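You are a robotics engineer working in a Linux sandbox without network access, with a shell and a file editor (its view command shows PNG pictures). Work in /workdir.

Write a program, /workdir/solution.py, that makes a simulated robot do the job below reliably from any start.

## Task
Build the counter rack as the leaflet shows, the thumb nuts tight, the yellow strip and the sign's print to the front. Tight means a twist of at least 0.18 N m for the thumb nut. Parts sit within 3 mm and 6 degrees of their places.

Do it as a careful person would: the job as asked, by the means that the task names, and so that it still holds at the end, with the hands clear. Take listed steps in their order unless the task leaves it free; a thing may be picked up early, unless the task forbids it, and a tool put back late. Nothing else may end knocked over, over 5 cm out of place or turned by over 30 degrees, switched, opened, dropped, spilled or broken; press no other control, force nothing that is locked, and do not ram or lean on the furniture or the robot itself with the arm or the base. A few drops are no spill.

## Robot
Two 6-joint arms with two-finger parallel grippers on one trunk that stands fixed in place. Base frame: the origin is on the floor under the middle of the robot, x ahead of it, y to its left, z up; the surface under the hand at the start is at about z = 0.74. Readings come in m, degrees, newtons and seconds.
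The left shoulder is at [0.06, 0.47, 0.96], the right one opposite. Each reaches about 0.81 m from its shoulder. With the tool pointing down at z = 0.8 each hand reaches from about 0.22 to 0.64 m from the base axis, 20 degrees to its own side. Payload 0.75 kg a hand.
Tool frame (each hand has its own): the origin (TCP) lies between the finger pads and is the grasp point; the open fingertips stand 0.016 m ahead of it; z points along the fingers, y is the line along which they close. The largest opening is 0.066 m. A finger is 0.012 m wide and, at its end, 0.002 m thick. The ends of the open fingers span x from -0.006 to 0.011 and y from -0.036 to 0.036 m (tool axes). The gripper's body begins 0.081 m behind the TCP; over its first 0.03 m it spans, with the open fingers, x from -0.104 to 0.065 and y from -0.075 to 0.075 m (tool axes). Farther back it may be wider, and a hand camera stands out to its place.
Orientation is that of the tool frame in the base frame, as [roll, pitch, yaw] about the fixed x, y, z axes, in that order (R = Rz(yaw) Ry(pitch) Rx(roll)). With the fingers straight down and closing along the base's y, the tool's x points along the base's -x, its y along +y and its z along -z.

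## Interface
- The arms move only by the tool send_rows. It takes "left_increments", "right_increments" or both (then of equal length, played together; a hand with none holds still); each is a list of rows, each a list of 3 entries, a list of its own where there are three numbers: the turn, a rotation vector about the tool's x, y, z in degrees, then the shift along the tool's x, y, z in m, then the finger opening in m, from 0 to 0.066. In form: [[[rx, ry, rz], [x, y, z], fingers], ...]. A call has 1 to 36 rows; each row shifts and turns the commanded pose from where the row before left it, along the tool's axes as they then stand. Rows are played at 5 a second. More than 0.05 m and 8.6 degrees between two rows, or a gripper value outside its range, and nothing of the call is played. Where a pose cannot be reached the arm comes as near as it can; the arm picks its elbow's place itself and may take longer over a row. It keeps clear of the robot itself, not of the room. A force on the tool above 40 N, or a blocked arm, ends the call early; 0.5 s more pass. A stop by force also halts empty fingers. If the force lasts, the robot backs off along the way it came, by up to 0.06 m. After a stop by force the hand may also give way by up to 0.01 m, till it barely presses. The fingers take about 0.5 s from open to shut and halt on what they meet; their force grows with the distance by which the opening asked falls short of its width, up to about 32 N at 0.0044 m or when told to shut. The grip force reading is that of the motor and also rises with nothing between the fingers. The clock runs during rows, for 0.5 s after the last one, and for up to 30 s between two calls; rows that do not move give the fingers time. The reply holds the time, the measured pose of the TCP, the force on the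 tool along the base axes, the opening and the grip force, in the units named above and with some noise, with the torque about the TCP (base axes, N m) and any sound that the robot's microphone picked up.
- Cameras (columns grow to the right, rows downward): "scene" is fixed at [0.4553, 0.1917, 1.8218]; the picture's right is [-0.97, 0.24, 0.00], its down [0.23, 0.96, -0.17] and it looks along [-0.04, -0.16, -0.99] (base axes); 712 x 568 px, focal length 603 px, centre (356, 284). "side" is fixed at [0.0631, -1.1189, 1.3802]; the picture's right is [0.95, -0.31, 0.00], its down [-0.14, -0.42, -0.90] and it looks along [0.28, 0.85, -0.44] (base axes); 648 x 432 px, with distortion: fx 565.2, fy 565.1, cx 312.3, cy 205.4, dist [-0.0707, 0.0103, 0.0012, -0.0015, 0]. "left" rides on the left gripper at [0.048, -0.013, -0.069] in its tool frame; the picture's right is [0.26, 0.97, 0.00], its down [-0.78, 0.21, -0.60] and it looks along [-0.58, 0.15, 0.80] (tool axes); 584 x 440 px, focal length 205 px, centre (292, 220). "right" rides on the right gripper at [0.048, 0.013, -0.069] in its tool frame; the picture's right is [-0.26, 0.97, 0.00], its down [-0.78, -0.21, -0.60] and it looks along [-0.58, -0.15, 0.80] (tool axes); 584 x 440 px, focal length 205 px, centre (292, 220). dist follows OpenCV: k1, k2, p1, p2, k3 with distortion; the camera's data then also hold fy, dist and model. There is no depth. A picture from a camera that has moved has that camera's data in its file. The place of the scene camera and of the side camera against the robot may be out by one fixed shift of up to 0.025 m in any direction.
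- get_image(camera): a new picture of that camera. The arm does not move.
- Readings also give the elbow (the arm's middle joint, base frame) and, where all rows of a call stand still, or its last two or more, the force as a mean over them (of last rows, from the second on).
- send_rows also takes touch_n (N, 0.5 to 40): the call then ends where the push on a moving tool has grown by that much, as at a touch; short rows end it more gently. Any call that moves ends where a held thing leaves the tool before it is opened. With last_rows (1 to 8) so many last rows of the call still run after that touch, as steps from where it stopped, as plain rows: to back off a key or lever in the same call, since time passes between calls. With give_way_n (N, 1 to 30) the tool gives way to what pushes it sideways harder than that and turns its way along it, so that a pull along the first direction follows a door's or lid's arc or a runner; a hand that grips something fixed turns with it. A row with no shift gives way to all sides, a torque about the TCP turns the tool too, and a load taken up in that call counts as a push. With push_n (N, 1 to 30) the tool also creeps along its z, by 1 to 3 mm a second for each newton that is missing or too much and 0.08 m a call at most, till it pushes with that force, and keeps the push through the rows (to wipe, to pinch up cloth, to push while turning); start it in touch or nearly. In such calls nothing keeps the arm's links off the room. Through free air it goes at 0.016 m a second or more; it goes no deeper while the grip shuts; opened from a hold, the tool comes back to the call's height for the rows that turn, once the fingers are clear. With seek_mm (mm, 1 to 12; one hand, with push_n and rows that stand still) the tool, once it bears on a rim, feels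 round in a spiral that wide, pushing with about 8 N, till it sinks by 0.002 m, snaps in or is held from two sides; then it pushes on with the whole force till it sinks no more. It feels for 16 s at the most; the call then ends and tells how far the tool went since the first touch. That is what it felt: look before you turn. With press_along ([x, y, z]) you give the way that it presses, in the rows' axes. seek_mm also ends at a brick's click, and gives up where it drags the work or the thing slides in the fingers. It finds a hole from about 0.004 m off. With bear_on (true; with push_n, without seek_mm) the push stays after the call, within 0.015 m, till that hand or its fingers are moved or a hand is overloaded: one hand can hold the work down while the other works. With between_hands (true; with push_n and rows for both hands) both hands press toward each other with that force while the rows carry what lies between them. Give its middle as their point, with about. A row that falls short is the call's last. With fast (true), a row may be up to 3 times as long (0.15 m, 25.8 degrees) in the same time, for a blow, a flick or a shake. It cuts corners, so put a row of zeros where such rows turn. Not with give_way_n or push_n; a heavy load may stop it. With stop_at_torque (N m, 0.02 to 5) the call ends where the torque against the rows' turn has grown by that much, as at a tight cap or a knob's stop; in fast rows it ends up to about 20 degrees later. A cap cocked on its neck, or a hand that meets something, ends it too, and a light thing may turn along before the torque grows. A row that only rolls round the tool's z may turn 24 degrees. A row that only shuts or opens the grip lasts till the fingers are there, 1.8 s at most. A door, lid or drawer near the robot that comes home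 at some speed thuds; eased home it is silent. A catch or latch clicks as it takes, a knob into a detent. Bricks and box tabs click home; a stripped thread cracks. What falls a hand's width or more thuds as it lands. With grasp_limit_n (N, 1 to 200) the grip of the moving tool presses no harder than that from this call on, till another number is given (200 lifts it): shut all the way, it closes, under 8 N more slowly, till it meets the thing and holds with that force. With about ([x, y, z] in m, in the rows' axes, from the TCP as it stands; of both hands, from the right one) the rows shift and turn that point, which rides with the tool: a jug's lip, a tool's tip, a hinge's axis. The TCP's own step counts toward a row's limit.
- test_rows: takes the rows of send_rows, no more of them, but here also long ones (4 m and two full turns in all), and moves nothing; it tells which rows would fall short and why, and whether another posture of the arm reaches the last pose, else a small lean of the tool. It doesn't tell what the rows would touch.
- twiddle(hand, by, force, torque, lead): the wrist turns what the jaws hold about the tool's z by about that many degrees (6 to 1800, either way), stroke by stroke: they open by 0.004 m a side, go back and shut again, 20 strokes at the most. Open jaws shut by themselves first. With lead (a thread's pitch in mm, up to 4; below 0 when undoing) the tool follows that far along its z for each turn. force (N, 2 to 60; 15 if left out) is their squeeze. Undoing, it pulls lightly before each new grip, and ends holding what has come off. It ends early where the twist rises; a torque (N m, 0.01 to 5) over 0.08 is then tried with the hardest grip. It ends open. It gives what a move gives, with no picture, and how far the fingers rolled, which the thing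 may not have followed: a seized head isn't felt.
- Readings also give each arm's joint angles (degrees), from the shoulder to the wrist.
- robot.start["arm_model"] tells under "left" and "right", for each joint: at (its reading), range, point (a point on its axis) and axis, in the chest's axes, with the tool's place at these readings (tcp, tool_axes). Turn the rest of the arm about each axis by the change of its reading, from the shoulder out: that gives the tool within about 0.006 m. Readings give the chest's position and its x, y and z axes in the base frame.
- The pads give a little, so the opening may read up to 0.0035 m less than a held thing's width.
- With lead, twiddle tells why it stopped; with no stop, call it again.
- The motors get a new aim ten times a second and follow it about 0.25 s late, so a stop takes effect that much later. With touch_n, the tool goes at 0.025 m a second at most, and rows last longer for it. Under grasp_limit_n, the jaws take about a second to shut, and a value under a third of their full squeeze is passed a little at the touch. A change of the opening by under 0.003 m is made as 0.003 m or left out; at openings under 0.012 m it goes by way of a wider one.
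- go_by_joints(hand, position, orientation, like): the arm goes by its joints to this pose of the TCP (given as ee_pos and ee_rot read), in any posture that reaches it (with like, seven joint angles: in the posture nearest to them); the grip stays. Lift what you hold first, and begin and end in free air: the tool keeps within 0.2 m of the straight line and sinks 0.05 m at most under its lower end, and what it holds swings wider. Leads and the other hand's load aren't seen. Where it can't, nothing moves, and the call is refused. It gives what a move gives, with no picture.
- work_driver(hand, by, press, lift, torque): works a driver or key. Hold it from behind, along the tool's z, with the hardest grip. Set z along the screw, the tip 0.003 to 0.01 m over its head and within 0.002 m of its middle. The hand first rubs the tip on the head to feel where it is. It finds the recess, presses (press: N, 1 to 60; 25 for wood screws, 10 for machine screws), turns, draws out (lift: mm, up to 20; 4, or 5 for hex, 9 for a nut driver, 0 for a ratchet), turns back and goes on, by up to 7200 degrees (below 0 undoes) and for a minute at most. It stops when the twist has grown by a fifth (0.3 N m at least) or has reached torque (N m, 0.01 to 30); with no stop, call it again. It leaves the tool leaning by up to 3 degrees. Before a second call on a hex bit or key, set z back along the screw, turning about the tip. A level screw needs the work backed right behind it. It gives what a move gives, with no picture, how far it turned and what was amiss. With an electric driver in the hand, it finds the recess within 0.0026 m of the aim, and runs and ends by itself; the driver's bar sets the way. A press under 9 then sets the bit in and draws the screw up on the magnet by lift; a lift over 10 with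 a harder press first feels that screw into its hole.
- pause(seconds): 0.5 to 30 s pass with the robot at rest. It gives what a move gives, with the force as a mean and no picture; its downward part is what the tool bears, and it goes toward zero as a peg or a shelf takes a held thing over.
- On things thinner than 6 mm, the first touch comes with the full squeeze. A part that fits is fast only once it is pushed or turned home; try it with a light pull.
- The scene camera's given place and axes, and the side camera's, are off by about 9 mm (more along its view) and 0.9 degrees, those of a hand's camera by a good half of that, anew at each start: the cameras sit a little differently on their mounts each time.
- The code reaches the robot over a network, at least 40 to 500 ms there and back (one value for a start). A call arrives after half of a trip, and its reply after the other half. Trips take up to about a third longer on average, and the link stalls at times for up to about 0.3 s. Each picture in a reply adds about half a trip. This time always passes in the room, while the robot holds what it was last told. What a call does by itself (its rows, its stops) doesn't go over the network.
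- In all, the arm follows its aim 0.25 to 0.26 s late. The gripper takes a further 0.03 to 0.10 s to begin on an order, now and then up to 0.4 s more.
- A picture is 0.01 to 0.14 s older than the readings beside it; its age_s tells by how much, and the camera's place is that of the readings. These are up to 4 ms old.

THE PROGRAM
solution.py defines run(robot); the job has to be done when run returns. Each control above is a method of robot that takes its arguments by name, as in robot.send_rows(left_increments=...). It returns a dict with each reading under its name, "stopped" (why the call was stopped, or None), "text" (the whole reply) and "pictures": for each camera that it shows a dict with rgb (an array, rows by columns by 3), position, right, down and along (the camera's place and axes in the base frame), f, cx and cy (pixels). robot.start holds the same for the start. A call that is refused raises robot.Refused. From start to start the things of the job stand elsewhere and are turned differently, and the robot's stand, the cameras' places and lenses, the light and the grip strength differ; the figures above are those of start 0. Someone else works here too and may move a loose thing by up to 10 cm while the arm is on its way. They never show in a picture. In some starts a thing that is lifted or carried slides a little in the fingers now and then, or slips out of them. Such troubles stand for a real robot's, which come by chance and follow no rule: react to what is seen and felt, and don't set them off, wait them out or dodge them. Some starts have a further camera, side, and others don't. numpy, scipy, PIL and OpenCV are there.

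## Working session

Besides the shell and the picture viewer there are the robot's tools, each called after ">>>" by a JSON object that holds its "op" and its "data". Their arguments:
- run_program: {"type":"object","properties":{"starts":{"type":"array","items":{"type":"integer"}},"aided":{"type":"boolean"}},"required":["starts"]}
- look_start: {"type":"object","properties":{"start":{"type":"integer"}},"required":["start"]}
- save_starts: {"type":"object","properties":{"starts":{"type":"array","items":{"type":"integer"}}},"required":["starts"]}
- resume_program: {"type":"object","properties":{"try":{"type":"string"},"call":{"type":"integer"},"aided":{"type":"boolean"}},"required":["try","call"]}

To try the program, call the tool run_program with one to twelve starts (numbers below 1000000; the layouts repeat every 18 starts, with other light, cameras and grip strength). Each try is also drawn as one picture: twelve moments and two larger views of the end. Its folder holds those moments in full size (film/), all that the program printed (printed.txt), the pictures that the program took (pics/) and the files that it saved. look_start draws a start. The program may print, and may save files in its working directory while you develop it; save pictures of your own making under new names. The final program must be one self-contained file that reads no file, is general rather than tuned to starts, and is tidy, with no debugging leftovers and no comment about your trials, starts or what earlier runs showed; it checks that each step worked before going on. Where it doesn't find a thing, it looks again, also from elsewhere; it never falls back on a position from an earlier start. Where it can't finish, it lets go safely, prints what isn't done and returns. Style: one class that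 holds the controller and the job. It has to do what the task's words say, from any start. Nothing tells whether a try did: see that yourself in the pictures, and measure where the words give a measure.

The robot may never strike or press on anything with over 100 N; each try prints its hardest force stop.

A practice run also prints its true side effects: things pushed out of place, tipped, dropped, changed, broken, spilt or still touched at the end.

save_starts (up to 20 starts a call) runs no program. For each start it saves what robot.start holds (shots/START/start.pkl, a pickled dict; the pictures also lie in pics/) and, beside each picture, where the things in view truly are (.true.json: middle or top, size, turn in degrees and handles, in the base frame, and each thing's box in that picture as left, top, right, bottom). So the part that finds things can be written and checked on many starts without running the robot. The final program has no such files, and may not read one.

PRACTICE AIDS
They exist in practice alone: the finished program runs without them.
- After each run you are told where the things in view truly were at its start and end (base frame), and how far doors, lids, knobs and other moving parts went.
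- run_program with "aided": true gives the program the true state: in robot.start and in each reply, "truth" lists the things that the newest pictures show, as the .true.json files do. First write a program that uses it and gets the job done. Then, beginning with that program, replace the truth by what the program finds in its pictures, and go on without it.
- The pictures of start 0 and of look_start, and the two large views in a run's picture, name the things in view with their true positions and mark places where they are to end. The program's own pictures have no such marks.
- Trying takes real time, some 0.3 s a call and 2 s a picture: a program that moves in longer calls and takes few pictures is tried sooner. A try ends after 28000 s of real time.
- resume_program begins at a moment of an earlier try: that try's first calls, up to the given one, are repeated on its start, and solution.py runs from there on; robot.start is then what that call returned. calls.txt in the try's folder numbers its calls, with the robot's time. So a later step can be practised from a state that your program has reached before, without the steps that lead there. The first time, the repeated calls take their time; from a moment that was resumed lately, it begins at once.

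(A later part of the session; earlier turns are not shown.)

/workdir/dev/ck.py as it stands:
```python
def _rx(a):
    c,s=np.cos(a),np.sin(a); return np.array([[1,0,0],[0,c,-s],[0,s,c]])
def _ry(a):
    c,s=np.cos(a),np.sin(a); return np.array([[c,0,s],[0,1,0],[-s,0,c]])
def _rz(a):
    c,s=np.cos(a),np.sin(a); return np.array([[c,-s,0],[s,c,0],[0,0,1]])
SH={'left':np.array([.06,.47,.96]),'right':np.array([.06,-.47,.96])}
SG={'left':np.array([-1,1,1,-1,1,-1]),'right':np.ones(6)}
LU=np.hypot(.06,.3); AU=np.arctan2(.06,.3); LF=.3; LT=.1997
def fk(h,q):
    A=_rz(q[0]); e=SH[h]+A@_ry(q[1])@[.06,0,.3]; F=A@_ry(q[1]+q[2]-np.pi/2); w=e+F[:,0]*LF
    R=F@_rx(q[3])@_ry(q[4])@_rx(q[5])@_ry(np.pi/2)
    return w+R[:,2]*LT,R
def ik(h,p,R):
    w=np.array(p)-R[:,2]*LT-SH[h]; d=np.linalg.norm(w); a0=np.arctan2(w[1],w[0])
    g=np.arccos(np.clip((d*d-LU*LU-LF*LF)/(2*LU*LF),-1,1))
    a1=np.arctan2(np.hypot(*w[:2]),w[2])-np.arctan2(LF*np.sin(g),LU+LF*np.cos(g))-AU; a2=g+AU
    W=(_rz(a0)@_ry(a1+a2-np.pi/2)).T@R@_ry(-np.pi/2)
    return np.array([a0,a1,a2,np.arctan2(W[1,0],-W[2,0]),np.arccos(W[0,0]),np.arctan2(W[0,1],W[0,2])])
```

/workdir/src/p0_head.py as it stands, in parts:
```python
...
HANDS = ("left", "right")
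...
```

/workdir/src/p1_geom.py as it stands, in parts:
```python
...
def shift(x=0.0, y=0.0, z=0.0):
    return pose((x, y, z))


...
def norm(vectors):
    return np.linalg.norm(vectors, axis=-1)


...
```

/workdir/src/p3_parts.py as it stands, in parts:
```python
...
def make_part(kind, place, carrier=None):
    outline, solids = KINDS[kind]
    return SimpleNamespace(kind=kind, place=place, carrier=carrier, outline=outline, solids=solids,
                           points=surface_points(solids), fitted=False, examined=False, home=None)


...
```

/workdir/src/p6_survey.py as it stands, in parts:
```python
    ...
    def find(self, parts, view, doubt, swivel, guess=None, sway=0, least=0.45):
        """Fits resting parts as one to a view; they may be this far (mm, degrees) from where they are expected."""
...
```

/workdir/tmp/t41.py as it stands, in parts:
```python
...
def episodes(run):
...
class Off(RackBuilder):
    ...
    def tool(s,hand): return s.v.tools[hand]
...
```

```bash
cd /workdir/src; cat hook.py; cat ../tmp/t65.py; cat ../tmp/ck.py; cat ../tmp/ed.py
```

```text
import pickle, time, os, traceback
np.set_printoptions(precision=4, suppress=True, linewidth=170)
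NAMES={'rack base':'base','top pan':'pan','rack post':'post','thumb nut':'nut','wire guard':'guard','price sign':'sign','post board':'post board','sign board':'sign board'}
def tw(M): t=to_twist(M); return np.r_[t[:3]*1e3,t[3:]/DEG].round(1)
class Spy:
    def __init__(s,robot): s.r=robot; s.start=robot.start; s.Refused=robot.Refused; s.n=0; s.calls=[]; s.truth=robot.start.get('truth'); s.t=0
    def __getattr__(s,name):
        def call(**kw):
            s.n+=1
            try: r=getattr(s.r,name)(**kw)
            except s.Refused as e:
                s.log('REFUSED',name,e); raise
            if r.get('truth'): s.truth=r['truth']
            s.t=r.get('t',s.t)
            s.calls.append((s.n,name,kw,{k:v for k,v in r.items() if k not in('pictures',)}))
            if r.get('stopped'): s.log('STOP',name,r['stopped'][:150])
            ex=[k for k in r if not k.startswith(('left_','right_','chest')) and k not in('t','stopped','text','pictures','truth','taken') and 'allow' not in k and not k.startswith('stop')]
            if ex: s.log('EXTRA',name,str({k:r[k] for k in ex})[:300])
            return r
        return call
    def log(s,*a):
        with open('log.txt','a') as f: print('[%d]'%s.n,*a,file=f)
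DEV=[None]; _locate=locate; _joined=joined
def joined(parts):
    o=_joined(parts)
    if len(parts)>1: o.__name__=parts[0].kind.replace(' ','')+'+'
    return o
def locate(*T):
    f=_locate(*T); s=DEV[0]; t=T[0]; name=t.outline.__name__.replace('_outline','')
    if not s.quiet:
        s.log('  fit',[x.view.__dict__.get('hand') for x in T],name,f.count,round(f.share,2),'strain',round(f.strain,1),tw(inverse(t.place)@f.place),'sd',(norm(f.doubt[:3])*1e3).round(1))
        for x in T: s.draw(x.view,[(x.outline,x.place@from_twist(x.basis@f.state))],name,x.solids)
    return f
_find_stud=find_stud
def find_stud(view,near):
    p=_find_stud(view,near); s=DEV[0]; s.log('  stud',((p-near)*1e3).round(1)); u=project(view,p).astype(int)
    im=cv2.resize(view.rgb[max(0,u[1]-30):u[1]+30,max(0,u[0]-30):u[0]+30,::-1],None,fx=5,fy=5,interpolation=cv2.INTER_CUBIC)
    for q in project(view,ring(p,2.4*MM,ANY,8)[:,:3]): cv2.circle(im,tuple(((q-np.maximum(u-30,0)+.5)*5).astype(int)),1,(0,255,0),-1)
    cv2.imwrite('s%03d.jpg'%view.n,im); return p
def quietly(name):
    def call(s,*a):
        q,s.quiet=s.quiet,True
        try: return getattr(RackBuilder,name)(s,*a)
        finally: s.quiet=q
    return call
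class Dev(RackBuilder):
    def __init__(s,robot):
        super().__init__(Spy(robot)); s.views=[]; s.quiet=False; s.log=s.robot.log; DEV[0]=s
    calibrate=quietly('calibrate'); spot_flats=quietly('spot_flats')
    def look(s,hand,*a):
        v=super().look(hand,*a)
        s.views.append(dict(n=s.robot.n,hand=hand,camera=v.camera,tool=v.tool,joints=v.joints,opening=v.opening,focal=v.focal,centre=v.centre,doubt=v.doubt,
            parts=[(p.kind,p.place.copy()) for p in s.parts],hold={h:(a.held.kind,a.hold.copy()) if a.held else None for h,a in s.arms.items()},tools={h:s.tool(h) for h in HANDS},truth=s.robot.truth))
        v.n=s.robot.n
        return v
    def settle(s,hand,goal,point=PINCH,*a,**kw):
        n=s.robot.n; e0=apply(s.tool(hand),point)-apply(goal,point); ok=super().settle(hand,goal,point,*a,**kw)
        s.log('settle',hand,ok,s.robot.n-n,(e0*1e3).round(1),'->',((apply(s.tool(hand),point)-apply(goal,point))*1e3).round(1),tw(s.tool(hand)@inverse(goal))[3:]); return ok
    def survey(s):
        try: super().survey()
        finally: s.log('SURVEY edge',s.table_edge,'leaflet',s.leaflet.place[:2,3],[(p.kind,s.err(p)) for p in s.parts if p.kind in FLAT or p.kind=='nut'])
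    def err(s,p):
        c=apply(p.place,(p.points.min(0)+p.points.max(0))/2); T=s.true(p.kind,c)
        if not T: return c.round(3).tolist()
        return ((c-T[0][0])*1e3).round().astype(int).tolist()+([round(wrap(heading(p.place[:3,0])-T[0][1]*DEG)/DEG)] if p.kind not in('nut','post') else [])
    def examine_nut(s,nut):
        if nut.examined: return
        try: quietly('examine_nut')(s,nut)
        finally: s.log('nut examined',nut.examined,s.err(nut),'tilt',round(tilt_of(nut.place)/DEG),s.true('nut',nut.place[:3,3]))
    def pick(s,part,c):
        t=part.place@c.take@c.grip; u=c.seat@c.grip
        s.log('PICK',part.kind,c.hand,'cost %.1f'%c.cost,'lean',round(180-tilt_of(t)/DEG),round(180-tilt_of(u)/DEG),(backward(c.hand,t)/DEG).round(),(backward(c.hand,u)/DEG).round(),'to',c.seat[:3,3])
        super().pick(part,c); s.log('  held',tw(s.arms[c.hand].hold@c.grip),'open',s.opening(c.hand),s.true(part.kind,part.place[:3,3]))
    def bring_over(s,hand,rack,seat):
        super().bring_over(hand,rack,seat); t=s.tool(OTHER[hand]); s.log('WATCHER',s.watched is not None,apply(t,LENS)-seat[:3,3],round(180-tilt_of(t)/DEG))
    def miss(s,part,seat):
        m=super().miss(part,seat); s.log('miss',part.kind,tw(inverse(seat)@part.place),'TRUE',s.true_rel(part)); return m
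    def true_rel(s,part):
        ref='pan' if part.kind in('nut','sign') else 'base'; B=s.true(ref); T=s.true(part.kind,part.place[:3,3])
        if not(B and T): return None
        M=shift(*B[0][0][:2],TABLE)@turn(2,B[0][1]*DEG)
        return (apply(inverse(M),T[0][0])*1e3).round(1),'tilt',T[0][2],'yaw',round(wrap((T[0][1]-B[0][1])*DEG)/DEG),T[0][3]
    def slide_base(s,route):
        r=super().slide_base(route); s.log('SLID',s.err(s.base),len(route),r,s.base.place[:2,3],round(heading(s.base.place[:3,0])/DEG)); return r
    def choose_sockets(s,places):
        c,P=super().choose_sockets(places); s.log('PINS',c,len(places),[(p.socket,round(180-tilt_of(p.tools[0])/DEG),round(float(p.merit),2)) for p in P.values()]); return c,P
    def regrip(s,hand,nut):
        s.log('  regrip z',(s.tool(hand)[:3,3]-nut.place[:3,3]).round(4),'F',s.reading[hand+'_wrist_force'],'T',s.reading[hand+'_wrist_torque'][2]); super().regrip(hand,nut)
    def dip(s,hand,top,depths):
        r=super().dip(hand,top,depths); s.robot.truth and s.picture(hand)
        s.log('DIP top',(top[:3,3]*1e3).round(1),'rest',((r-top)[:3,3]*1e3).round(1),'F',s.reading[hand+'_wrist_force'],s.true_rel(s.arms[hand].held)); return r
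    def lower(s,hand,depths,slack):
        z=s.tool(hand)[2,3]; n=s.robot.n; super().lower(hand,depths,slack); s.log('LOWER',s.robot.n-n,'of',len(depths),round((z-s.tool(hand)[2,3])*1e3,1),'F',s.reading[hand+'_wrist_force'])
    def twist(s,hand):
        t=super().twist(hand); s.log('  twist %.2f'%t,round(s.read_joints(hand)[5]/DEG,1)); return t
    def attempt(s,name,step):
        if s.only and name not in s.only: return True
        s.log('=====',name,'t',s.robot.t,'cpu',round(time.process_time()))
        def wrapped():
            try: step()
            except Exception as e: s.log('FAULT',e,[f.name for f in traceback.extract_tb(e.__traceback__)][1:]); raise
        ok=super().attempt(name,wrapped); s.checkpoint(name.replace(' ','')); s.dump(); return ok
    def recover(s):
        s.faults+=1
        if s.faults>s.max_faults: raise KeyboardInterrupt
        super().recover()
    only=None; faults=0; max_faults=10
    def draw(s,view,items,name,solids=()):
        im=cv2.resize((255*(view.rgb[...,::-1]/255.)**.7).astype(np.uint8),None,fx=2,fy=2,interpolation=cv2.INTER_CUBIC)
        for outline,place in items:
            _,px,_=edges_in(view,outline,place,solids)
            for u in px[in_sight(view,px)]: cv2.circle(im,tuple((((u+.5)*2-.5)*16).round().astype(int)),14,(0,255,0),-1,cv2.LINE_AA,4)
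        cv2.imwrite('v%03d_%s.jpg'%(getattr(view,'n',0),name.replace(' ','')),im,[1,80])
    def true(s,kind,near=None):
        T=[t for t in s.robot.truth or [] if NAMES.get(t['name'])==kind]
        if near is not None: T=sorted(T,key=lambda t:norm(np.array(t['centre'][:2])-near[:2]))[:1]
        return [(t['centre'],t.get('yaw'),t.get('tilt'),t.get('foot_top_z')) for t in T]
    def state(s,hand,note=''):
        r=s.reading; s.log(note,hand,'tcp',s.tool(hand)[:3,3],'F',r.get(hand+'_mean force',r[hand+'_wrist_force']),'T',r[hand+'_wrist_torque'],'open',r[hand+'_opening'],r[hand+'_gripper_force'],'lag',((s.arms[hand].aim-s.read_joints(hand))/DEG).round(1))
    def checkpoint(s,name):
        st={k:v for k,v in s.__dict__.items() if k not in('robot','reading','views','log','only','faults','max_faults')}
        parts=s.parts+[a.held for a in s.arms.values() if a.held]
        for p in parts: p.outline=None
        pickle.dump(st,open('ck_%s.pkl'%name,'wb'))
        for p in parts: p.outline=KINDS[p.kind][0]
        s.log('CHECKPOINT',name)
    def restore(s,path):
        s.__dict__.update(pickle.load(open(path,'rb')))
        for p in s.parts:
            q=make_part(p.kind,p.place); p.outline,p.solids,p.points=q.outline,q.solids,q.points
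    def dump(s):
        pickle.dump(s.views,open('views.pkl','wb')); pickle.dump(s.robot.calls,open('calls.pkl','wb'))
def run(robot):
    d=Dev(robot); t=time.time()
    try: experiment(d)
    except (Exception,KeyboardInterrupt):
        print(traceback.format_exc()[-600:])
    finally: d.dump(); print('real',round(time.time()-t),'cpu',round(time.process_time()),'calls',d.robot.n)
__name__='x'
exec(open('/workdir/tmp/t41.py').read())
for run in sorted(os.path.basename(f) for f in glob.glob('/workdir/runs/034_start*')):
    for ep in episodes(run):
        if ep['kind']!='pan': continue
        for v in (ep['before'],ep['views'][0]):
            s=Off(); s.v=v; s.parts=[make_part(k,p.copy()) for k,p in v.parts]; s.base,s.pan=s.parts[:2]; s.arms={h:SimpleNamespace(held=None,hold=None) for h in HANDS}
            if v.hold['left']: s.pan.place=v.tool@v.hold['left'][1]
            P=s.find([s.pan],v,3,2).place; out=[]
            for dx in (0,-.06,-.03,.03,.06,.1):
                f=s.find([s.pan],v,2,1,P@shift(dx),least=0); out.append('%.2f/%.1f'%(f.share,norm(f.doubt[:2]).max()*1e3))
            print(run[4:],v.n,*out)
import sys,pickle; sys.path[:0]=['/workdir','/workdir/src']
import numpy as np, solution as S, fake
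from solution import *
def load(run,name):
    C=pickle.load(open(f'/workdir/runs/{run}/calls.pkl','rb'))
    n=int([l for l in open(f'/workdir/runs/{run}/log.txt') if 'CHECKPOINT '+name in l][0].split(']')[0][1:])
    d=S.Dev(fake.Fake(0)); d.restore(f'/workdir/runs/{run}/ck_{name}.pkl'); d.reading=[c[3] for c in C if c[0]<=n and c[1]=='send_rows'][-1]; return d
import os
def sub(f,a,b,n=1):
    f=os.path.join('/workdir/src',f); s=open(f).read(); assert a in s,(f,a); open(f,'w').write(s.replace(a,b,n))
def between(f,a,b,new):
    f=os.path.join('/workdir/src',f); s=open(f).read(); i=s.index(a); j=s.index(b,i) if b else len(s); open(f,'w').write(s[:i]+new+s[j:])
```

```bash
cd /workdir/tmp; cat t64.py; python3 t64.py '03[2-4]_*' 2>&1 | tail -30; cat t41.py | head -50
```

```text
import glob,pickle,sys,re,numpy as np
for run in sorted(glob.glob('/workdir/runs/%s_start*'%sys.argv[1])):
    C=pickle.load(open(run+'/calls.pkl','rb')); last={}; shut=[]; out=[]
    steps=[(int(m[1]),m[2]) for m in re.finditer(r'\[(\d+)\] ===== (.*?) t ',open(run+'/log.txt').read())]
    for n,call,kw,r in C:
        for h in('left','right'):
            if h+'_gripper_force' in r and r[h+'_gripper_force']>8: shut.append((n,np.array(r[h+'_ee_pos'])))
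        T=r.get('truth') or []
        for t in T:
            k=t.get('id') or t['name']; c=np.array(t['centre'])
            if k in('thumb nut','rack post'): continue
            if k in last and np.linalg.norm(c-last[k][1])>.015 and not any(m>=last[k][0] and min(np.linalg.norm(p-c),np.linalg.norm(p-last[k][1]))<.15 for m,p in shut):
                out.append((k,last[k][0],n,[s for m,s in steps if m<=n][-1],(c-last[k][1]).round(3).tolist()))
            last[k]=(n,c)
    f=re.findall(r"\[(\d+)\] FAULT (?:a|the) nut isn't where",open(run+'/log.txt').read())
    if out or f: print(run[14:],out,'nut',f)
import sys,glob
exec(open('/workdir/src/lib.py').read())
exec(''.join(open(f).read() for f in sorted(glob.glob('/workdir/src/p[5-8]*_*.py'))))
import re
def episodes(run):
    out=[]; L=open(f'/workdir/runs/{run}/log.txt').read().split('\n'); held=None; cur=None
    V=load_views(run)
    for i,v in enumerate(V):
        h=[h for h in HANDS if v.hold[h]]
        k=(h[0],v.hold[h[0]][0]) if h else None
        if k!=held and k and k[1]!='nut': cur=dict(run=run,hand=k[0],kind=k[1],views=[],before=V[i-1]); out.append(cur)
        if k and k[1]!='nut': cur['views'].append(v)
        held=k
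    return out
NUTS=1;OWN=(1,.5,1);WAT=.4
class Off(RackBuilder):
    def __init__(s): s.reserved=[]; s.watched=None
    leaflet=SimpleNamespace(place=np.eye(4))
    def tool(s,hand): return s.v.tools[hand]
    def look(s,hand,doubt=(1.5,.3)):
        v=s.q.pop(0); assert v.hand==hand; w=SimpleNamespace(**v.__dict__); w.doubt=doubt; s.v=v; s.seen.append(w); return w
def truth(v,kind,near=None):
    T=[t for t in v.truth or [] if NAMES.get(t['name'])==kind]
    if near is not None: T=sorted(T,key=lambda t:norm(np.array(t['centre'][:2])-near[:2]))
    return T[0] if T else None
def replay(ep,watch=True,limit=6):
    s=Off(); hand,kind,V=ep['hand'],ep['kind'],ep['views']; s.seen=[]; s.q=list(V); res=[]
    s.parts=[make_part(k,p.copy()) for k,p in V[0].parts]; s.base,s.pan=s.parts[:2]
    H=V[0].hold[hand][1]; part=min(s.of_kind(kind),key=lambda p:norm(p.place[:3,3]-(V[0].tool@H)[:3,3]))
    for p in s.parts:
        if p is not part and p.kind in('guard','post','pan','nut') and norm(apply(inverse(s.base.place),p.place[:3,3])[:2]/[.12,.08])<1.4 and p.place[2,3]>.752: p.carrier=s.base; p.fitted=True
    if 0:
        t=Off(); v=t.v=ep['before']; t.parts=[make_part(k,p.copy()) for k,p in v.parts]; t.arms={h:SimpleNamespace(held=None,hold=None) for h in HANDS}
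        B,t.guard,t.sign=[t.of_kind(k)[0] for k in('sign board','guard','sign')]; t.pan=t.parts[1]; t.sign.carrier=B
        if kind=='guard': t.guard.carrier=B
        p=t.of_kind(kind)[0]; t.pinpoint(p,v); g=(0,0,GUARD_BAR if kind=='guard' else .066); H2=H@inverse(part.place)@p.place; H=shift(y=apply(H,g)[1]-apply(H2,g)[1])@H2
    if 0:
        g=min((g for c,g in STYLES[kind].grips),key=lambda g:norm(to_twist(H@g)*[1,1,1,.1,.1,.1])); pinch=g@pose(PINCH)
        H=pose(PINCH)@from_twist(to_twist(pose(-PINCH)@H@pinch)*[1,0,1,kind=='guard',1,0])@inverse(pinch)
    s.arms={h:SimpleNamespace(held=None,hold=None) for h in HANDS}; arm=s.arms[hand]; arm.held,arm.hold,arm.grasp,arm.looseness=part,H,H,1
    s.check_hold(hand,s.look(hand)); first=tw(inverse(H)@arm.hold)
    rack=[s.base]+s.of_kind('post') if kind=='pan' else [s.pan]+s.of_kind('nut')*NUTS if kind=='sign' else [s.base]
    while s.q and len(res)<limit:
        if s.q[0].hand!=hand:
            s.watcher=s.q[0].hand; s.watched=s.find(rack,s.look(s.watcher,(5,1.2)),4,1.5); s.rack_doubt=4; continue
        if len(s.q)<2 or s.q[1].hand==hand or s.watched is None: break
        if not watch: w=s.watched; s.watched=None
        try: s.measure(hand,rack)
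        except RuntimeError as e: res.append((s.v.n,str(e))); break
        if not watch: s.watched=w; s.v=s.q.pop(0)
```

```bash
cd /workdir/src; cat p3_parts.py
```

```text
def finger_outline(opening):
    lines = []
    for side in (1, -1):
        scale, gap = np.array([1, side, 1]) * MM, np.array([0, side * opening / 2, 0])
        for start, end, inward in (((8.76, 3.74, 13), (18.39, 24.74, -35), (-1, 0, 0)),
                                   ((-2.59, 0.4, 12), (-23.26, 6.13, -45), (0, side, 0))):
            lines.append(line(gap + scale * start, gap + scale * end, inward, -BRIGHT, 2.5 * MM))
    return np.vstack(lines)


def mask_fingers(view, tool, opening):
    """Marks the part of a hand camera's picture that its own fingers cover."""
    covered = np.zeros(view.free.shape, np.uint8)
    for side in (1, -1):
        corners = np.array([(-23.3, 6.1, -45), (-1.5, 0, 16), (8.2, 0, 16), (8.2, 2.4, 16), (18.4, 24.7, -35),
                            (26, 4, -45), (26, 40, -45)]) * [1, side, 1] * MM + [0, side * opening / 2, 0]
        low, tip, inner, outer, high, near, far = project(view, apply(tool, corners))
        down, out = 1500 * unit(low - tip), 1500 * unit(high - outer)
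        for polygon in ([low + down, tip, inner, outer, high + out, high + out + down],
                        [near, near + 1500 * unit(far - near), near + down]):
            cv2.fillPoly(covered, [np.round(polygon).astype(np.int32)], 1)
    view.free = cv2.dilate(covered, np.ones((7, 7), np.uint8)) == 0


def grid(*axes):
    return np.stack(np.meshgrid(*axes, indexing="ij"), -1).reshape(-1, len(axes))


def surface_points(solids, spacing=0.016):
    points = []
    for solid in solids:
        local = grid(*(np.linspace(-h, h, int(2 * h / spacing) + 2) for h in solid.half))
        local = local[(np.abs(local) > solid.half - 1e-9).sum(1) > solid.round]
        if solid.round:
            local[:, :2] = unit(local[:, :2]) * solid.half[0]
        points.append(apply(solid.frame, local))
    return np.vstack(points)


def distances(points, solids, most=0.04):
    """Each point's distance from the nearest solid, negative inside it, up to a limit."""
    least = np.full(len(points), float(most))
    for solid in solids:
        extent = np.abs(solid.frame[:3, :3]) @ solid.half + most
        near = np.flatnonzero(points[:, 2] < solid.frame[2, 3] + extent[2])
        near = near[(np.abs(points[near] - solid.frame[:3, 3]) < extent).all(1)]
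        if len(near):
            local = apply(inverse(solid.frame), points[near])
            if solid.round:
                beyond = np.c_[norm(local[:, :2]), np.abs(local[:, 2])] - solid.half[1:]
            else:
                beyond = np.abs(local) - solid.half
            least[near] = np.minimum(least[near], norm(np.maximum(beyond, 0)) + np.minimum(beyond.max(1), 0))
    return least


HAND_SOLIDS = [box((-0.02, 0, -0.11), (0.085, 0.075, 0.03)), box((0, 0, -0.18), (0.035, 0.035, 0.05)),
               box((0.05, 0, -0.072), (0.015, 0.03, 0.01)), box((0.004, 0, -0.055), (0.032, 0.06, 0.026)),
               box((0.003, 0, -0.008), (0.016, 0.03, 0.024))]
TABLE_SOLIDS = [box((0.6, 0, TABLE - 0.052), (0.45, 1, 0.05))]
WALL_SOLIDS = [box((-0.85, 0, 0.4), (0.1, 1.5, 0.8))]
TRUNK_SOLIDS = ([box((-0.1, 0, 0.75), (0.28, 0.66, 0.1))]
                + [drum(*spot[:2], 0.8, 0.96, 0.08) for spot in SHOULDER.values()])
FOREARM_SOLIDS = [box((0.13, 0, 0), (0.16, 0.032, 0.032))]
BODY_POINTS, FOREARM_POINTS = surface_points(HAND_SOLIDS[:3], 0.02), surface_points(FOREARM_SOLIDS, 0.035)


def arm_solids(hand, tool):
    return moved(tool, HAND_SOLIDS) + moved(forearm(hand, backward(hand, tool)), FOREARM_SOLIDS)


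def forearm_points(hand, tool):
    return apply(forearm(hand, backward(hand, tool)), FOREARM_POINTS)


def hand_points(opening):
    """Points on the fingers, the camera and the body of a gripper, in the tool frame."""
    share, across, outer, side = grid(np.linspace(0, 1, 13), (0, 0.5, 1), (0, 1), (1, -1)).T
    low, high = -2 - 26 * share, 8 + 20 * share
    thick = 7 * share + outer * (2.4 + 25 * share)
    fingers = np.c_[low + across * (high - low), side * (opening / MM / 2 + thick), 16 - 72 * share]
    knuckles = grid((-30, 0, 36), np.array([-1, 1]) * (opening / MM / 2 + 35), (-50, -65))
    return np.vstack([fingers * MM, knuckles * MM, BODY_POINTS])


def gripping(point, yaw=0.0, lean=0.0, roll=0.0):
    """Tool pose that pinches a point from above: headed, rolled sideways, and leant over its camera."""
    return pose(point) @ turn(2, yaw) @ turn(0, roll) @ turn(1, lean) @ turn(0, np.pi) @ pose(-PINCH)


# The parts.
HALF_LENGTH, HALF_DEPTH = 0.125, 0.08
PLATE, SEAT = 0.014, 0.016
SOCKETS = [(x, y) for x in (-0.095, 0.095) for y in (0.048, -0.048)]
SOCKET_TOP, SOCKET_BORE, SOCKET_RADIUS = 0.038, 0.0119, 0.0147
PEGS = [(-0.06, -0.068), (0.06, -0.068)]
PEG_TOP, PEG_BORE, PEG_RADIUS = 0.037, 0.0049, 0.0077
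BOARD, POST_BOARD_HALF, SIGN_BOARD_HALF = 0.01, (0.115, 0.085), (0.1, 0.05)
CUPS = [(x, 0.045) for x in (-0.084, -0.028, 0.028, 0.084)]
STAND_Y, STAND_TOP, HOLDER_Y = -0.025, 0.034, 0.028
POST_RADIUS, POST_SHOULDER, POST_TOP, STUD_RADIUS = 0.01, 0.125, 0.138, 0.003
PAN_HEIGHT, PAN_WALL, PAN_FLOOR, HOLE_RADIUS = 0.017, 0.0028, 0.003, 0.0045
SLOT_Y, SLOT_TOP, SLOT_HALF, GROOVE_HALF, STRIP_HALF = 0.0708, 0.022, (0.064, 0.005), (0.0615, 0.0028), (0.1, 0.0062)
NUT_RADIUS, NUT_HEIGHT, NUT_HEAD, NECK_RADIUS, NECK_HEIGHT = 0.0133, 0.0305, 0.025, 0.0105, 0.0175
PITCH, STROKE, TIGHT = 0.001, 300 * DEG, 0.29
WIRE, GUARD_BAR = 0.003, 0.055
SIGN_HALF, SIGN_HEIGHT, SIGN_THICKNESS = 0.06, 0.075, 0.003

TUBES = ([(x, y, SOCKET_TOP, SOCKET_BORE, SOCKET_RADIUS) for x, y in SOCKETS]
         + [(x, y, PEG_TOP, PEG_BORE, PEG_RADIUS) for x, y in PEGS])
BASE_SOLIDS = ([box((0, 0, PLATE / 2), (HALF_LENGTH, HALF_DEPTH, PLATE / 2))]
               + [drum(x, y, PLATE, top, radius) for x, y, top, _, radius in TUBES])
PAN_SOLIDS = ([box((0, 0, PAN_FLOOR / 2), (HALF_LENGTH, HALF_DEPTH, PAN_FLOOR / 2)),
               box((0, SLOT_Y, SLOT_TOP / 2), (*SLOT_HALF, SLOT_TOP / 2))]
              + [box((side * (HALF_LENGTH - MM), 0, PAN_HEIGHT / 2), (MM, HALF_DEPTH, PAN_HEIGHT / 2))
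                 for side in (1, -1)]
              + [box((0, side * (HALF_DEPTH - MM), PAN_HEIGHT / 2), (HALF_LENGTH, MM, PAN_HEIGHT / 2))
                 for side in (1, -1)])
POST_SOLIDS = [drum(0, 0, 0, POST_SHOULDER, POST_RADIUS), drum(0, 0, POST_SHOULDER, POST_TOP, STUD_RADIUS)]
NUT_SOLIDS = [drum(0, 0, 0, NECK_HEIGHT, NECK_RADIUS), drum(0, 0, NECK_HEIGHT, NUT_HEIGHT, NUT_RADIUS)]
GUARD_SOLIDS = ([box((0, 0, GUARD_BAR), (0.06 + WIRE, WIRE, WIRE))] + [drum(x, 0, 0, GUARD_BAR, WIRE) for x, _ in PEGS])
SIGN_SOLIDS = [box((0, 0, SIGN_HEIGHT / 2), (SIGN_HALF, SIGN_THICKNESS / 2, SIGN_HEIGHT / 2))]


def unhidden(edges, eye, solids):
    edges = np.vstack(edges)
    return edges[~hidden(edges[:, :3], eye, solids)]


def silhouette(low, high, eye, height):
    """Of the lower and upper edge of an upright wall, the samples that stand out against the background."""
    return np.vstack([edge[facing(edge, eye) == (eye[2] > level) ^ upper]
                      for edge, level, upper in ((low, height[0], False), (high, height[1], True))])


def drum_outline(low, high, radius, eye, contrast, count=24):
    ends = [ring((0, 0, z), radius, contrast, count) for z in (low, high)]
    edges = [silhouette(*ends, eye, (low, high))]
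    if norm(eye[:2]) > 1.5 * radius:
        edges.append(rod((0, 0, low), (0, 0, high), radius, eye, contrast, 3 * MM))
    return np.vstack(edges)


def block_outline(centre, half_x, half_y, low, high, eye, backdrop, flank, foot):
    """A block's edges, with the contrasts of its top against the backdrop and its sides, and of its foot."""
    top, bottom = (rectangle((*centre, z), half_x, half_y, contrast) for z, contrast in ((high, flank), (low, foot)))
    near = facing(top, eye)
    top[~near, 9:] = backdrop
    return np.vstack([top, bottom[near]])


def base_outline(eye):
    edges = [block_outline((0, 0), HALF_LENGTH, HALF_DEPTH, 0.003, PLATE, eye, BLUE, BLUE + BRIGHT / 2, ANY)]
    for x, y, top, bore, radius in TUBES:
        count = int(2000 * radius)
        rim = ring((x, y, top), radius, BRIGHT, count)
        edges += [ring((x, y, top), bore, -BRIGHT, count), rim[facing(rim, eye)]]
    return unhidden(edges, eye, BASE_SOLIDS)


def pan_outline(eye):
    rim, floor = (rectangle((0, 0, z), HALF_LENGTH - PAN_WALL, HALF_DEPTH - PAN_WALL, sign * BRIGHT)
                  for z, sign in ((PAN_HEIGHT, -1), (PAN_FLOOR, 1)))
    rim[facing(rim, eye), 9:] = ANY
    edges = [block_outline((0, 0), HALF_LENGTH, HALF_DEPTH, 0, PAN_HEIGHT, eye, BLUE, BLUE + BRIGHT / 2, ANY),
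             block_outline((0, SLOT_Y), *SLOT_HALF, PAN_FLOOR, SLOT_TOP, eye, ANY, BRIGHT, -BRIGHT),
             rim, floor[~facing(floor, eye)]]
    edges += [ring((x, y, PAN_FLOOR), HOLE_RADIUS, ANY, 16) for x, y in SOCKETS]
    if eye[2] < 0.3:
        edges += [line((x, y, PAN_FLOOR), (x, y, SLOT_TOP), (-x, 0, 0), ANY, 2 * MM)
                  for x, y in grid((-1, 1), (-1, 1)) * SLOT_HALF + (0, SLOT_Y)]
    if 0.6 * norm(eye) < eye[2] < 0.3:
        groove = rectangle((0, SLOT_Y, SLOT_TOP), *GROOVE_HALF, -BRIGHT, 4 * MM)
        edges.append(groove[facing(groove, eye) | (abs(eye[1] - SLOT_Y) < 0.2 * eye[2])])
    if eye[1] < -HALF_DEPTH - 0.05 * norm(eye):
        wall = shift(0, -HALF_DEPTH, PAN_HEIGHT / 2) @ turn(0, np.pi / 2)
        edges.append(placed(wall, rectangle((0, 0, 0), *STRIP_HALF, YELLOW, 4 * MM)))
    return unhidden(edges, eye, PAN_SOLIDS)


def post_outline(eye):
    foot = ring((0, 0, 0), POST_RADIUS, ANY)
    edges = [ring((0, 0, POST_SHOULDER), POST_RADIUS, BLUE, 32), foot[facing(foot, eye)]]
    if norm(eye[:2]) > 2 * POST_RADIUS:
        edges += [rod((0, 0, 0), (0, 0, POST_SHOULDER), POST_RADIUS, eye, ANY),
                  rod((0, 0, POST_SHOULDER + 4 * MM), (0, 0, POST_TOP - MM), STUD_RADIUS, eye, ANY)]
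    return unhidden(edges, eye, POST_SOLIDS)


def nut_outline(eye):
    head = drum_outline(NECK_HEIGHT, NUT_HEIGHT, NUT_RADIUS, eye, RED)
    neck = drum_outline(0, NECK_HEIGHT, NECK_RADIUS, eye, RED)
    beyond = [eye + 2 * (edge[:, :3] - eye) for edge in (head, neck)]
    return np.vstack([head[~hidden(beyond[0], eye, NUT_SOLIDS[:1])], neck[~hidden(beyond[1], eye, NUT_SOLIDS[1:])]])


def cap(centre, outward, eye, contrast):
    """The outline of the round end of a wire."""
    towards = unit(eye - centre)
    ahead = unit(outward - outward @ towards * towards)
    frame = pose(centre, np.array([ahead, np.cross(towards, ahead), towards]).T)
    return placed(frame, ring(np.zeros(3), WIRE, contrast, 14)[[-2, -1, 0, 1]])


def guard_outline(eye):
    edges = [rod((-0.057, 0, GUARD_BAR), (0.057, 0, GUARD_BAR), WIRE, eye, ANY, 3 * MM)]
    bar = moved(shift(z=GUARD_BAR) @ turn(1, np.pi / 2), [drum(0, 0, -0.062, 0.062, WIRE + MM)])
    for x, _ in PEGS:
        foot = ring((x, 0, 0), WIRE, ANY, 12)
        edges += [unhidden([rod((x, 0, 0), (x, 0, GUARD_BAR), WIRE, eye, ANY, 3 * MM), foot[facing(foot, eye)]], eye, bar),
                  cap(np.array([x, 0, GUARD_BAR]), np.array([x, 0, 0.06]), eye, ANY)]
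    return np.vstack(edges)


def sign_outline(eye):
    upright = shift(z=SIGN_HEIGHT / 2) @ turn(0, np.pi / 2)
    local, half = apply(inverse(upright), eye), SIGN_THICKNESS / 2
    faces = [rectangle((0, 0, z), SIGN_HALF, SIGN_HEIGHT / 2, YELLOW, 3 * MM) for z in (-half, half)]
    edges = [silhouette(*faces, local, (-half, half))]
    if local[2] < -half:
        faces[0][:, 9:] = np.where(facing(faces[0], local)[:, None], -YELLOW, ANY)
        edges = [faces[0], faces[1][facing(faces[1], local)]]
    if local[2] > 0.25 * norm(local):
        edges.append(rectangle((0, -0.0045, half), 0.036, 0.0115, RED, 3 * MM))
    return placed(upright, np.vstack(edges))


def board_outline(half_x, half_y, eye):
    return silhouette(*(rectangle((0, 0, z), half_x, half_y, -BRIGHT) for z in (0, BOARD)), eye, (0, BOARD))


def post_board_outline(eye):
    return board_outline(*POST_BOARD_HALF, eye)


def sign_board_outline(eye):
    bores = [ring((x, STAND_Y, STAND_TOP), PEG_BORE, -BRIGHT, 16) for x, _ in PEGS if norm(eye) < 0.4]
    return np.vstack([board_outline(*SIGN_BOARD_HALF, eye), *bores])


KINDS = {
    "base": (base_outline, BASE_SOLIDS),
    "pan": (pan_outline, PAN_SOLIDS),
    "post": (post_outline, POST_SOLIDS),
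    "nut": (nut_outline, NUT_SOLIDS),
    "guard": (guard_outline, GUARD_SOLIDS),
    "sign": (sign_outline, SIGN_SOLIDS),
    "post board": (post_board_outline, [box((0, 0, BOARD / 2), (*POST_BOARD_HALF, BOARD / 2))]
                   + [drum(x, y, BOARD, 0.024, 0.0135) for x, y in CUPS]),
    "sign board": (sign_board_outline, [box((0, 0, BOARD / 2), (*SIGN_BOARD_HALF, BOARD / 2)),
                                        box((0, HOLDER_Y, 0.02), (0.04, 0.006, 0.01))]
                   + [drum(x, STAND_Y, BOARD, STAND_TOP, PEG_RADIUS) for x, _ in PEGS]),
    "leaflet": (None, moved(turn(0, -20 * DEG), [box((0, 0.05, 0.15), (0.22, 0.05, 0.15))])),
}
# The flat things: the contrast against the table and its size, and the height of the edge that shows it.
FLAT = {"base": (BLUE, 0.5, PLATE), "pan": (BLUE, 0.5, PAN_HEIGHT),
        "post board": (-BRIGHT, 0.25, BOARD), "sign board": (-BRIGHT, 0.25, BOARD)}


def make_part(kind, place, carrier=None):
    outline, solids = KINDS[kind]
    return SimpleNamespace(kind=kind, place=place, carrier=carrier, outline=outline, solids=solids,
                           points=surface_points(solids), fitted=False, examined=False, home=None)


def solids_of(parts):
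    return [solid for part in parts for solid in moved(part.place, part.solids)]


def without(parts, others):
    return [part for part in parts if not any(part is other for other in others)]


def joined(parts):
    """The outline of several parts together, in the frame of the first."""
    members = [(inverse(parts[0].place) @ part.place, part) for part in parts]

    def outline(eye):
        edges = [placed(local, part.outline(apply(inverse(local), eye))) for local, part in members]
        return unhidden(edges, eye, [solid for local, part in members for solid in moved(local, part.solids)])

    return outline if len(parts) > 1 else parts[0].outline
```

```bash
cd /workdir/tmp; python3 t64.py '034' 2>&1 | tail -30; python3 t64.py '033' 2>&1 | tail; grep -n -B12 -A4 'STOP' ../runs/034_start39/log.txt | cut -c1-190 | head -40;  grep -n -B14 -A4 'FAULT' ../runs/034_start41/log.txt | cut -c1-190 | head -50
```

```text
034_start35 [] nut ['289']
034_start39 [('top pan', 252, 253, 'the top pan', [0.016, 0.098, 0.0])] nut []
034_start41 [('top pan', 266, 267, 'the top pan', [0.004, 0.061, 0.0])] nut []
034_start46 [('wire guard', 126, 127, 'the guard', [-0.033, 0.006, -0.026])] nut []
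033_start20 [] nut ['55']
033_start26 [] nut ['29']
033_start27 [] nut ['605']
033_start36 [] nut ['78']
219-[244] miss post [-0.  -0.4  1.2  0.3 -0.1 -0.2] TRUE (array([ 95.5, -47.5,  85. ]), 'tilt', 0, 'yaw', 48, [0.756, 0.894])
220-[248]   fit ['left'] base 157 0.82 strain 0.3 [-0.2  0.  -0.  -0.   0.   0. ] sd [0.3 0.4 0.4]
221-[248]   fit ['left'] post 56 0.69 strain 1.1 [ 0.4 -0.3 -0.8  1.1 -0.5 -0. ] sd [0.5 1.  0.8]
222-[248]   fit ['left'] post 58 0.72 strain 1.6 [ 0.  -0.3 -1.   2.2 -0.6 -0. ] sd [0.5 1.  0.8]
223-[248] miss post [ 0.4 -0.3 -0.8  1.1 -0.5 -0. ] TRUE (array([ 95.5, -46.5,  85. ]), 'tilt', 0, 'yaw', 48, [0.756, 0.894])
224-[248] CHECKPOINT post4
225-[248] ===== the top pan t 499.5 cpu 82
226-[250]   fit ['left'] pan 559 0.95 strain 1.2 [ 2.9 -5.3  1.4 -0.   0.1 -0.2] sd [0.1 0.1 0.2]
227-[250]   fit ['left'] pan 441 0.71 strain 1.2 [-2.9  5.3  1.3 -0.1 -0.1 -0.3] sd [0.1 0.1 0.2]
228-[250] PICK pan left cost 2.1 lean 24 24 [-41.  31. 114.  20.  55.  30.] [ -41.   50.   44.  -20.   72. -124.] to [0.408  0.0138 0.881 ]
229-[252]   fit ['left'] pan 470 0.88 strain 2.0 [ 0.4 -0.9 -0.1 -0.6 -0.4  0.1] sd [0.2 0.1 0.2]
230-[254] settle left True 1 [ 0.1 -0.5  2. ] -> [0.8 0.1 1.9] [ 0.  -0.7  0.3]
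231:[255] STOP send_rows stopped in row 5 (left hand): the force on the tool passed its limit at 40 N (the readings are from after the stop); the commanded pose is now the mea
232-[255] FAULT stopped in row 5 (left hand): the force on the tool passed its limit at 40 N (the readings are from after the stop); the commanded pose is now the measured one ['fit_pan', 'm
233-[265] SURVEY edge 0.29200000000000004 leaflet [0.708 0.034] [('base', [11, -4, 0, 1]), ('pan', [7, -8, 0, 0]), ('post board', [0.488, -0.258, 0.752]), ('sign board', [0.603, 0.352, 0.757
234-[267]   fit ['left'] pan 579 0.93 strain 1.6 [ 3.3 -6.7  2.1 -0.   0.1 -0.3] sd [0.1 0.1 0.2]
235-[267]   fit ['left'] pan 467 0.68 strain 1.6 [-3.3  6.6  2.2  0.  -0.1 -0.3] sd [0.1 0.1 0.2]
--
335-[366]   regrip z [0.0006 0.0007 0.0313] F [-5.4, 6.1, 10.3] T 0.05
336-[367] settle left True 0 [ 1.7 -0.6  1.5] -> [ 1.7 -0.6  1.5] [-0.1  0.3 -0.2]
337-[369]   regrip z [ 0.001  -0.0003  0.0343] F [6.8, -7.1, 21.1] T 0.03
338-[372] settle left True 2 [ 2.1 -0.6  5.7] -> [-0.1  1.  -0.4] [0.2 0.5 0.1]
339-[374]   regrip z [0.     0.0011 0.0317] F [0.9, 0.4, 13.5] T 0.02
340-[376] settle left True 1 [0.1 0.6 5.5] -> [-0.2 -0.  -1.4] [0.2 0.6 0. ]
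341-[378]   regrip z [0.0002 0.0005 0.031 ] F [3.7, -3.2, 15.6] T 0.06
342-[380] settle left True 1 [ 0.5 -0.2  2.9] -> [-0.7 -0.1 -0.6] [0.1 0.7 0.2]
343-[382]   regrip z [-0.0006  0.0012  0.0311] F [5.0, -4.1, 15.5] T 0.03
344-[384] settle left True 1 [-0.2 -0.1  3.5] -> [-0.2  0.1 -2.1] [ 0.1  0.7 -0.2]
345-[386]   regrip z [-0.0004  0.0011  0.0295] F [1.6, -1.8, 13.0] T 0.05
346-[387] settle left True 0 [-0.5  0.2 -0.2] -> [-0.5  0.2 -0.2] [ 0.4  1.  -0.3]
347:[389] STOP send_rows stopped in row 9 (left hand): the torque grew by the amount asked; the commanded pose is now the measured one
348-[389]   regrip z [-0.0002 -0.0001  0.0326] F [0.5, -0.8, 1.7] T -0.13
349-[390] settle left True 0 [-0.8  0.3 -0.3] -> [-0.8  0.3 -0.3] [0.5 1.1 0.9]
350-[392]   twist 0.19 -143.0
351-[393]   twist 0.25 -135.5
--
387-[453]   regrip z [-0.0013  0.0024  0.0316] F [-3.8, 4.6, 12.7] T 0.04
388-[456] settle left True 2 [-1.5  3.  -1.7] -> [-0.9  1.   0.2] [0.2 0.  0.1]
389-[458]   regrip z [-0.0012  0.0022  0.0326] F [3.5, -4.3, 15.8] T 0.07
390-[460] settle left True 1 [-2.1  2.5  0.3] -> [-1.6  0.9  0. ] [-0.1 -0.   0.1]
250-[240]   fit ['right', 'left'] post 60 0.74 strain 0.6 [ 1.4  0.6 -0.2  0.3 -0.9  0. ] sd [1.5 0.7 2.4]
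251-[240] miss post [-0.2  0.1  4.2 -0.1 -0.5 -0.2] TRUE (array([ 94.5, -46.9,  85. ]), 'tilt', 1, 'yaw', 17, [0.756, 0.894])
252-[244]   fit ['left'] base 152 0.87 strain 0.6 [-0.1 -0.2  0.6  0.  -0.1 -0. ] sd [0.2 0.4 0.4]
253-[244]   fit ['left'] post 65 0.8 strain 0.6 [ 0.1 -0.2 -0.5  0.7  0.  -0. ] sd [0.5 1.  0.7]
254-[244]   fit ['left'] post 55 0.65 strain 0.9 [-0.1  0.   0.5 -1.4  0.4 -0. ] sd [0.4 1.  0.7]
255-[244] miss post [ 0.1 -0.2 -0.5  0.7  0.  -0. ] TRUE (array([ 94.5, -46.9,  85. ]), 'tilt', 0, 'yaw', 17, [0.756, 0.894])
256-[244] CHECKPOINT post4
257-[244] ===== the top pan t 580.3 cpu 95
258-[246]   fit ['left'] pan 583 0.91 strain 2.1 [ 0.9  7.6 -0.7 -0.2 -0.5 -0.4] sd [0.1 0.1 0.1]
259-[246]   fit ['left'] pan 438 0.74 strain 2.0 [-0.9 -7.6 -0.4  0.   0.6 -0.4] sd [0.1 0.1 0.2]
260-[246] PICK pan left cost 1.8 lean 17 16 [ -9.  35. 103. -25.  41. -86.] [ -44.   51.   41.  -12.   78. -129.] to [0.397  0.0221 0.8807]
261-[248]   fit ['left'] pan 495 0.86 strain 2.6 [ 2.  -5.9  0.9  0.4  0.4  0.2] sd [0.1 0.1 0.2]
262-[249] settle left True 0 [-0.8  0.4 -1. ] -> [-0.8  0.4 -1. ] [ 0.   0.3 -0.1]
263-[252] STOP send_rows stopped in row 6 (left hand): the held thing left the tool; the commanded pose is now the measured one
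264:[252] FAULT stopped in row 6 (left hand): the held thing left the tool; the commanded pose is now the measured one ['fit_pan', 'mount', 'pick', 'pick', 'rise', 'move', 'follow', 'play', 
265-[262] SURVEY edge 0.28400000000000003 leaflet [0.7   0.044] [('base', [5, 0, 0, 1]), ('pan', [0, -1, 0, 1]), ('post board', [0.498, -0.254, 0.752]), ('sign board', [0.58, 0.314, 0.757]),
266-[264]   fit ['left'] pan 561 0.91 strain 2.0 [-0.   7.7 -0.7 -0.2 -0.5 -0.4] sd [0.1 0.1 0.1]
267-[264]   fit ['left'] pan 444 0.76 strain 2.1 [ 0.1 -7.7 -0.6  0.   0.6 -0.4] sd [0.1 0.1 0.2]
268-[264] PICK pan left cost 2.3 lean 25 24 [ -6.  35. 105. -38.  42. 108.] [-42.  48.  49. -20.  69.  57.] to [0.3998 0.02   0.881 ]
269-[266]   fit ['left'] pan 309 0.83 strain 2.1 [ 3.3 -3.3  2.5 -0.1  0.4 -0.1] sd [0.5 0.1 0.3]
270-[267] settle left True 0 [-0.3  0.5 -1. ] -> [-0.3  0.5 -1. ] [ 0.2 -0.3 -0.1]
271-[270] STOP send_rows stopped in row 8 (left hand): the held thing left the tool; the commanded pose is now the measured one
272:[270] FAULT stopped in row 8 (left hand): the held thing left the tool; the commanded pose is now the measured one ['fit_pan', 'mount', 'pick', 'pick', 'rise', 'move', 'follow', 'play', 
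273-[277] SURVEY edge 0.28400000000000003 leaflet [0.7   0.044] [('base', [5, 0, 0, 1]), ('pan', [-2, -2, 0, 1]), ('post board', [0.498, -0.254, 0.752]), ('sign board', [0.58, 0.314, 0.757])
274-[279]   fit ['left'] pan 637 0.92 strain 2.3 [-1.7  9.  -0.6 -0.1 -0.6 -0.3] sd [0.1 0.1 0.1]
275-[279]   fit ['left'] pan 475 0.76 strain 2.1 [ 1.6 -9.  -0.3 -0.1  0.5 -0.3] sd [0.1 0.1 0.2]
276-[279] PICK pan left cost 2.3 lean 25 24 [  3.  35. 105. -36.  46. 115.] [-42.  48.  49. -20.  69.  57.] to [0.3998 0.02   0.881 ]
```

```bash
cd /workdir/tmp; cat > t66.py <<'EOF'
__name__='x'
exec(open('/workdir/tmp/t41.py').read())
rng=np.random.default_rng(1)
for run in sorted(os.path.basename(f) for f in glob.glob('/workdir/runs/034_start*')):
    for ep in episodes(run)[:]:
        if ep['kind']!='pan': continue
        for v in (ep['before'],ep['views'][0]):
            s=Off(); s.v=v; s.parts=[make_part(k,p.copy()) for k,p in v.parts]; s.base,s.pan=s.parts[:2]; s.arms={h:SimpleNamespace(held=None,hold=None) for h in HANDS}
            if v.hold['left']: s.pan.place=v.tool@v.hold['left'][1]
            P=s.find([s.pan],v,3,2).place; out=[]
            for dx,dy in ((0,0),(-.06,0),(.06,0.002),(.1,-.003),(-.09,.006),(.05,.05),(0,-.07)):
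                G=P@shift(dx,dy); f=s.find([s.pan],v,40,1,G,least=0); out.append('%.2f/%3.0f'%(f.share,norm((f.place-G)[:2,3])*1e3))
            print(run[4:],v.n,*out)
EOF
time python3 t66.py
```

```text
start20 315 0.75/  0 0.66/ 61 0.67/ 59 0.55/ 98 0.70/ 91 0.60/ 71 0.66/ 69
start20 321 0.54/  0 0.44/ 22 0.43/ 15 0.37/193 0.37/ 10 0.15/ 47 0.39/108
start26 333 0.91/  0 0.90/ 60 0.91/ 60 0.91/100 0.91/ 90 0.91/ 71 0.91/ 70
start26 340 0.68/  1 0.67/ 60 0.68/ 59 0.66/ 47 0.66/ 91 0.65/ 70 0.64/ 70
start35 243 0.80/  0 0.81/ 60 0.81/ 60 0.80/100 0.80/ 90 0.80/ 71 0.81/ 70
start35 250 0.55/ 29 0.57/ 88 0.49/ 13 0.58/ 76 0.59/112 0.53/ 51 0.55/ 78
start39 269 0.89/  0 0.89/ 60 0.89/ 60 0.89/100 0.88/ 90 0.89/ 71 0.89/ 70
start39 275 0.75/  0 0.71/ 60 0.73/ 37 0.65/ 23 0.65/ 90 0.66/ 71 0.66/ 70
start40 237 0.69/  0 0.69/ 60 0.69/ 60 0.48/ 49 0.71/ 90 0.57/ 50 0.71/ 70
start40 242 0.70/  1 0.40/124 0.39/  2 0.36/ 24 0.31/151 0.28/ 70 0.45/ 77
start41 281 0.84/  2 0.84/ 61 0.83/ 59 0.83/ 99 0.83/ 91 0.75/ 68 0.83/ 72
start41 286 0.66/  1 0.57/ 61 0.57/ 16 0.49/ 55 0.61/ 90 0.61/ 69 0.62/ 70
start42 253 0.77/  1 0.76/ 60 0.76/ 60 0.75/100 0.77/ 90 0.77/ 71 0.78/ 70
start42 259 0.79/  0 0.83/ 59 0.50/ 52 0.43/ 62 0.80/ 89 0.46/ 46 0.75/ 70
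start45 245 0.79/  0 0.77/ 60 0.78/ 60 0.77/100 0.80/ 90 0.79/ 71 0.79/ 70
start45 251 0.76/  0 0.70/ 56 0.46/ 42 0.35/ 22 0.72/ 87 0.47/ 59 0.76/ 70
start48 251 0.78/  0 0.78/ 60 0.78/ 60 0.77/100 0.77/ 90 0.77/ 71 0.78/ 70
start48 258 0.73/  0 0.53/ 88 0.51/ 26 0.48/ 59 0.52/115 0.53/ 49 0.55/ 80
real	1m25.092s
user	1m21.702s
sys	0m1.186s
```

```bash
cd /workdir/tmp; python3 - <<'EOF'
s=open('t66.py').read()
s=s.replace("G=P@shift(dx,dy); f=s.find([s.pan],v,40,1,G,least=0); out.append('%.2f/%3.0f'%(f.share,norm((f.place-G)[:2,3])*1e3))","G=P@shift(dx,dy); n,f=(s.find([s.pan],v,d,1,G,least=0) for d in (2,40)); out.append('%.2f,%.2f/%3.0f'%(n.share,f.merit/max(n.merit,1),norm((f.place-G)[:2,3])*1e3))").replace(",(.05,.05),(0,-.07)",",(.03,0)")
open('t66.py','w').write(s)
EOF
time python3 t66.py
```

```text
start20 315 0.76,0.98/  0 0.43,2.78/ 61 0.44,2.03/ 59 0.32,2.29/ 98 0.35,5.69/ 91 0.56,1.02/  0
start20 321 0.58,0.86/  0 0.47,1.04/ 22 0.38,1.21/ 15 0.06,20.96/193 0.34,1.46/ 10 0.46,0.94/ 19
start26 333 0.90,1.04/  0 0.35,6.88/ 60 0.47,4.78/ 60 0.53,4.37/100 0.23,17.40/ 90 0.56,2.71/ 30
start26 340 0.65,1.09/  1 0.38,2.54/ 60 0.65,1.84/ 59 0.62,1.39/ 47 0.29,4.94/ 91 0.59,1.47/ 29
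start35 243 0.82,0.88/  0 0.47,3.70/ 60 0.59,1.74/ 60 0.38,2.99/100 0.41,5.47/ 90 0.57,1.73/ 30
start35 250 0.51,1.31/ 29 0.42,2.32/ 88 0.45,1.13/ 13 0.32,2.42/ 76 0.35,3.93/112 0.55,1.00/  2
start39 269 0.89,1.00/  0 0.38,5.73/ 60 0.54,3.91/ 60 0.47,5.40/100 0.24,13.77/ 90 0.57,2.69/ 30
start39 275 0.69,1.20/  0 0.44,2.20/ 60 0.77,1.21/ 37 0.65,1.09/ 23 0.37,2.85/ 90 0.63,1.30/ 29
start40 237 0.71,0.88/  0 0.56,1.97/ 60 0.49,1.60/ 60 0.37,1.44/ 49 0.41,4.18/ 90 0.55,1.26/ 30
start40 242 0.71,0.99/  1 0.50,1.36/124 0.44,1.02/  2 0.31,1.28/ 24 0.46,0.84/151 0.58,1.03/  0
start41 281 0.70,1.43/  2 0.52,3.15/ 61 0.55,1.90/ 59 0.41,3.29/ 99 0.45,4.93/ 91 0.49,2.56/ 29
start41 286 0.69,0.89/  1 0.34,2.39/ 61 0.51,1.24/ 16 0.36,1.54/ 55 0.35,3.18/ 90 0.60,0.94/  0
start42 253 0.77,1.00/  1 0.57,1.98/ 60 0.51,1.73/ 60 0.36,2.98/100 0.40,5.19/ 90 0.62,1.23/ 30
start42 259 0.80,0.96/  0 0.59,2.74/ 59 0.41,1.17/ 52 0.28,2.20/ 62 0.53,2.99/ 89 0.70,1.13/ 28
start45 245 0.79,1.00/  0 0.57,2.22/ 60 0.39,2.89/ 60 0.36,3.02/100 0.44,4.07/ 90 0.61,1.32/ 29
start45 251 0.75,0.97/  0 0.55,2.09/ 56 0.39,1.52/ 42 0.29,1.40/ 22 0.63,2.07/ 87 0.63,1.05/  1
start48 251 0.78,1.01/  0 0.47,3.38/ 60 0.53,1.98/ 60 0.39,2.79/100 0.21,21.60/ 90 0.55,1.68/ 30
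start48 258 0.73,1.00/  0 0.55,1.22/ 88 0.42,1.31/ 26 0.22,4.52/ 59 0.33,3.28/115 0.63,1.02/  0
real	2m4.688s
user	2m0.580s
sys	0m1.214s
```

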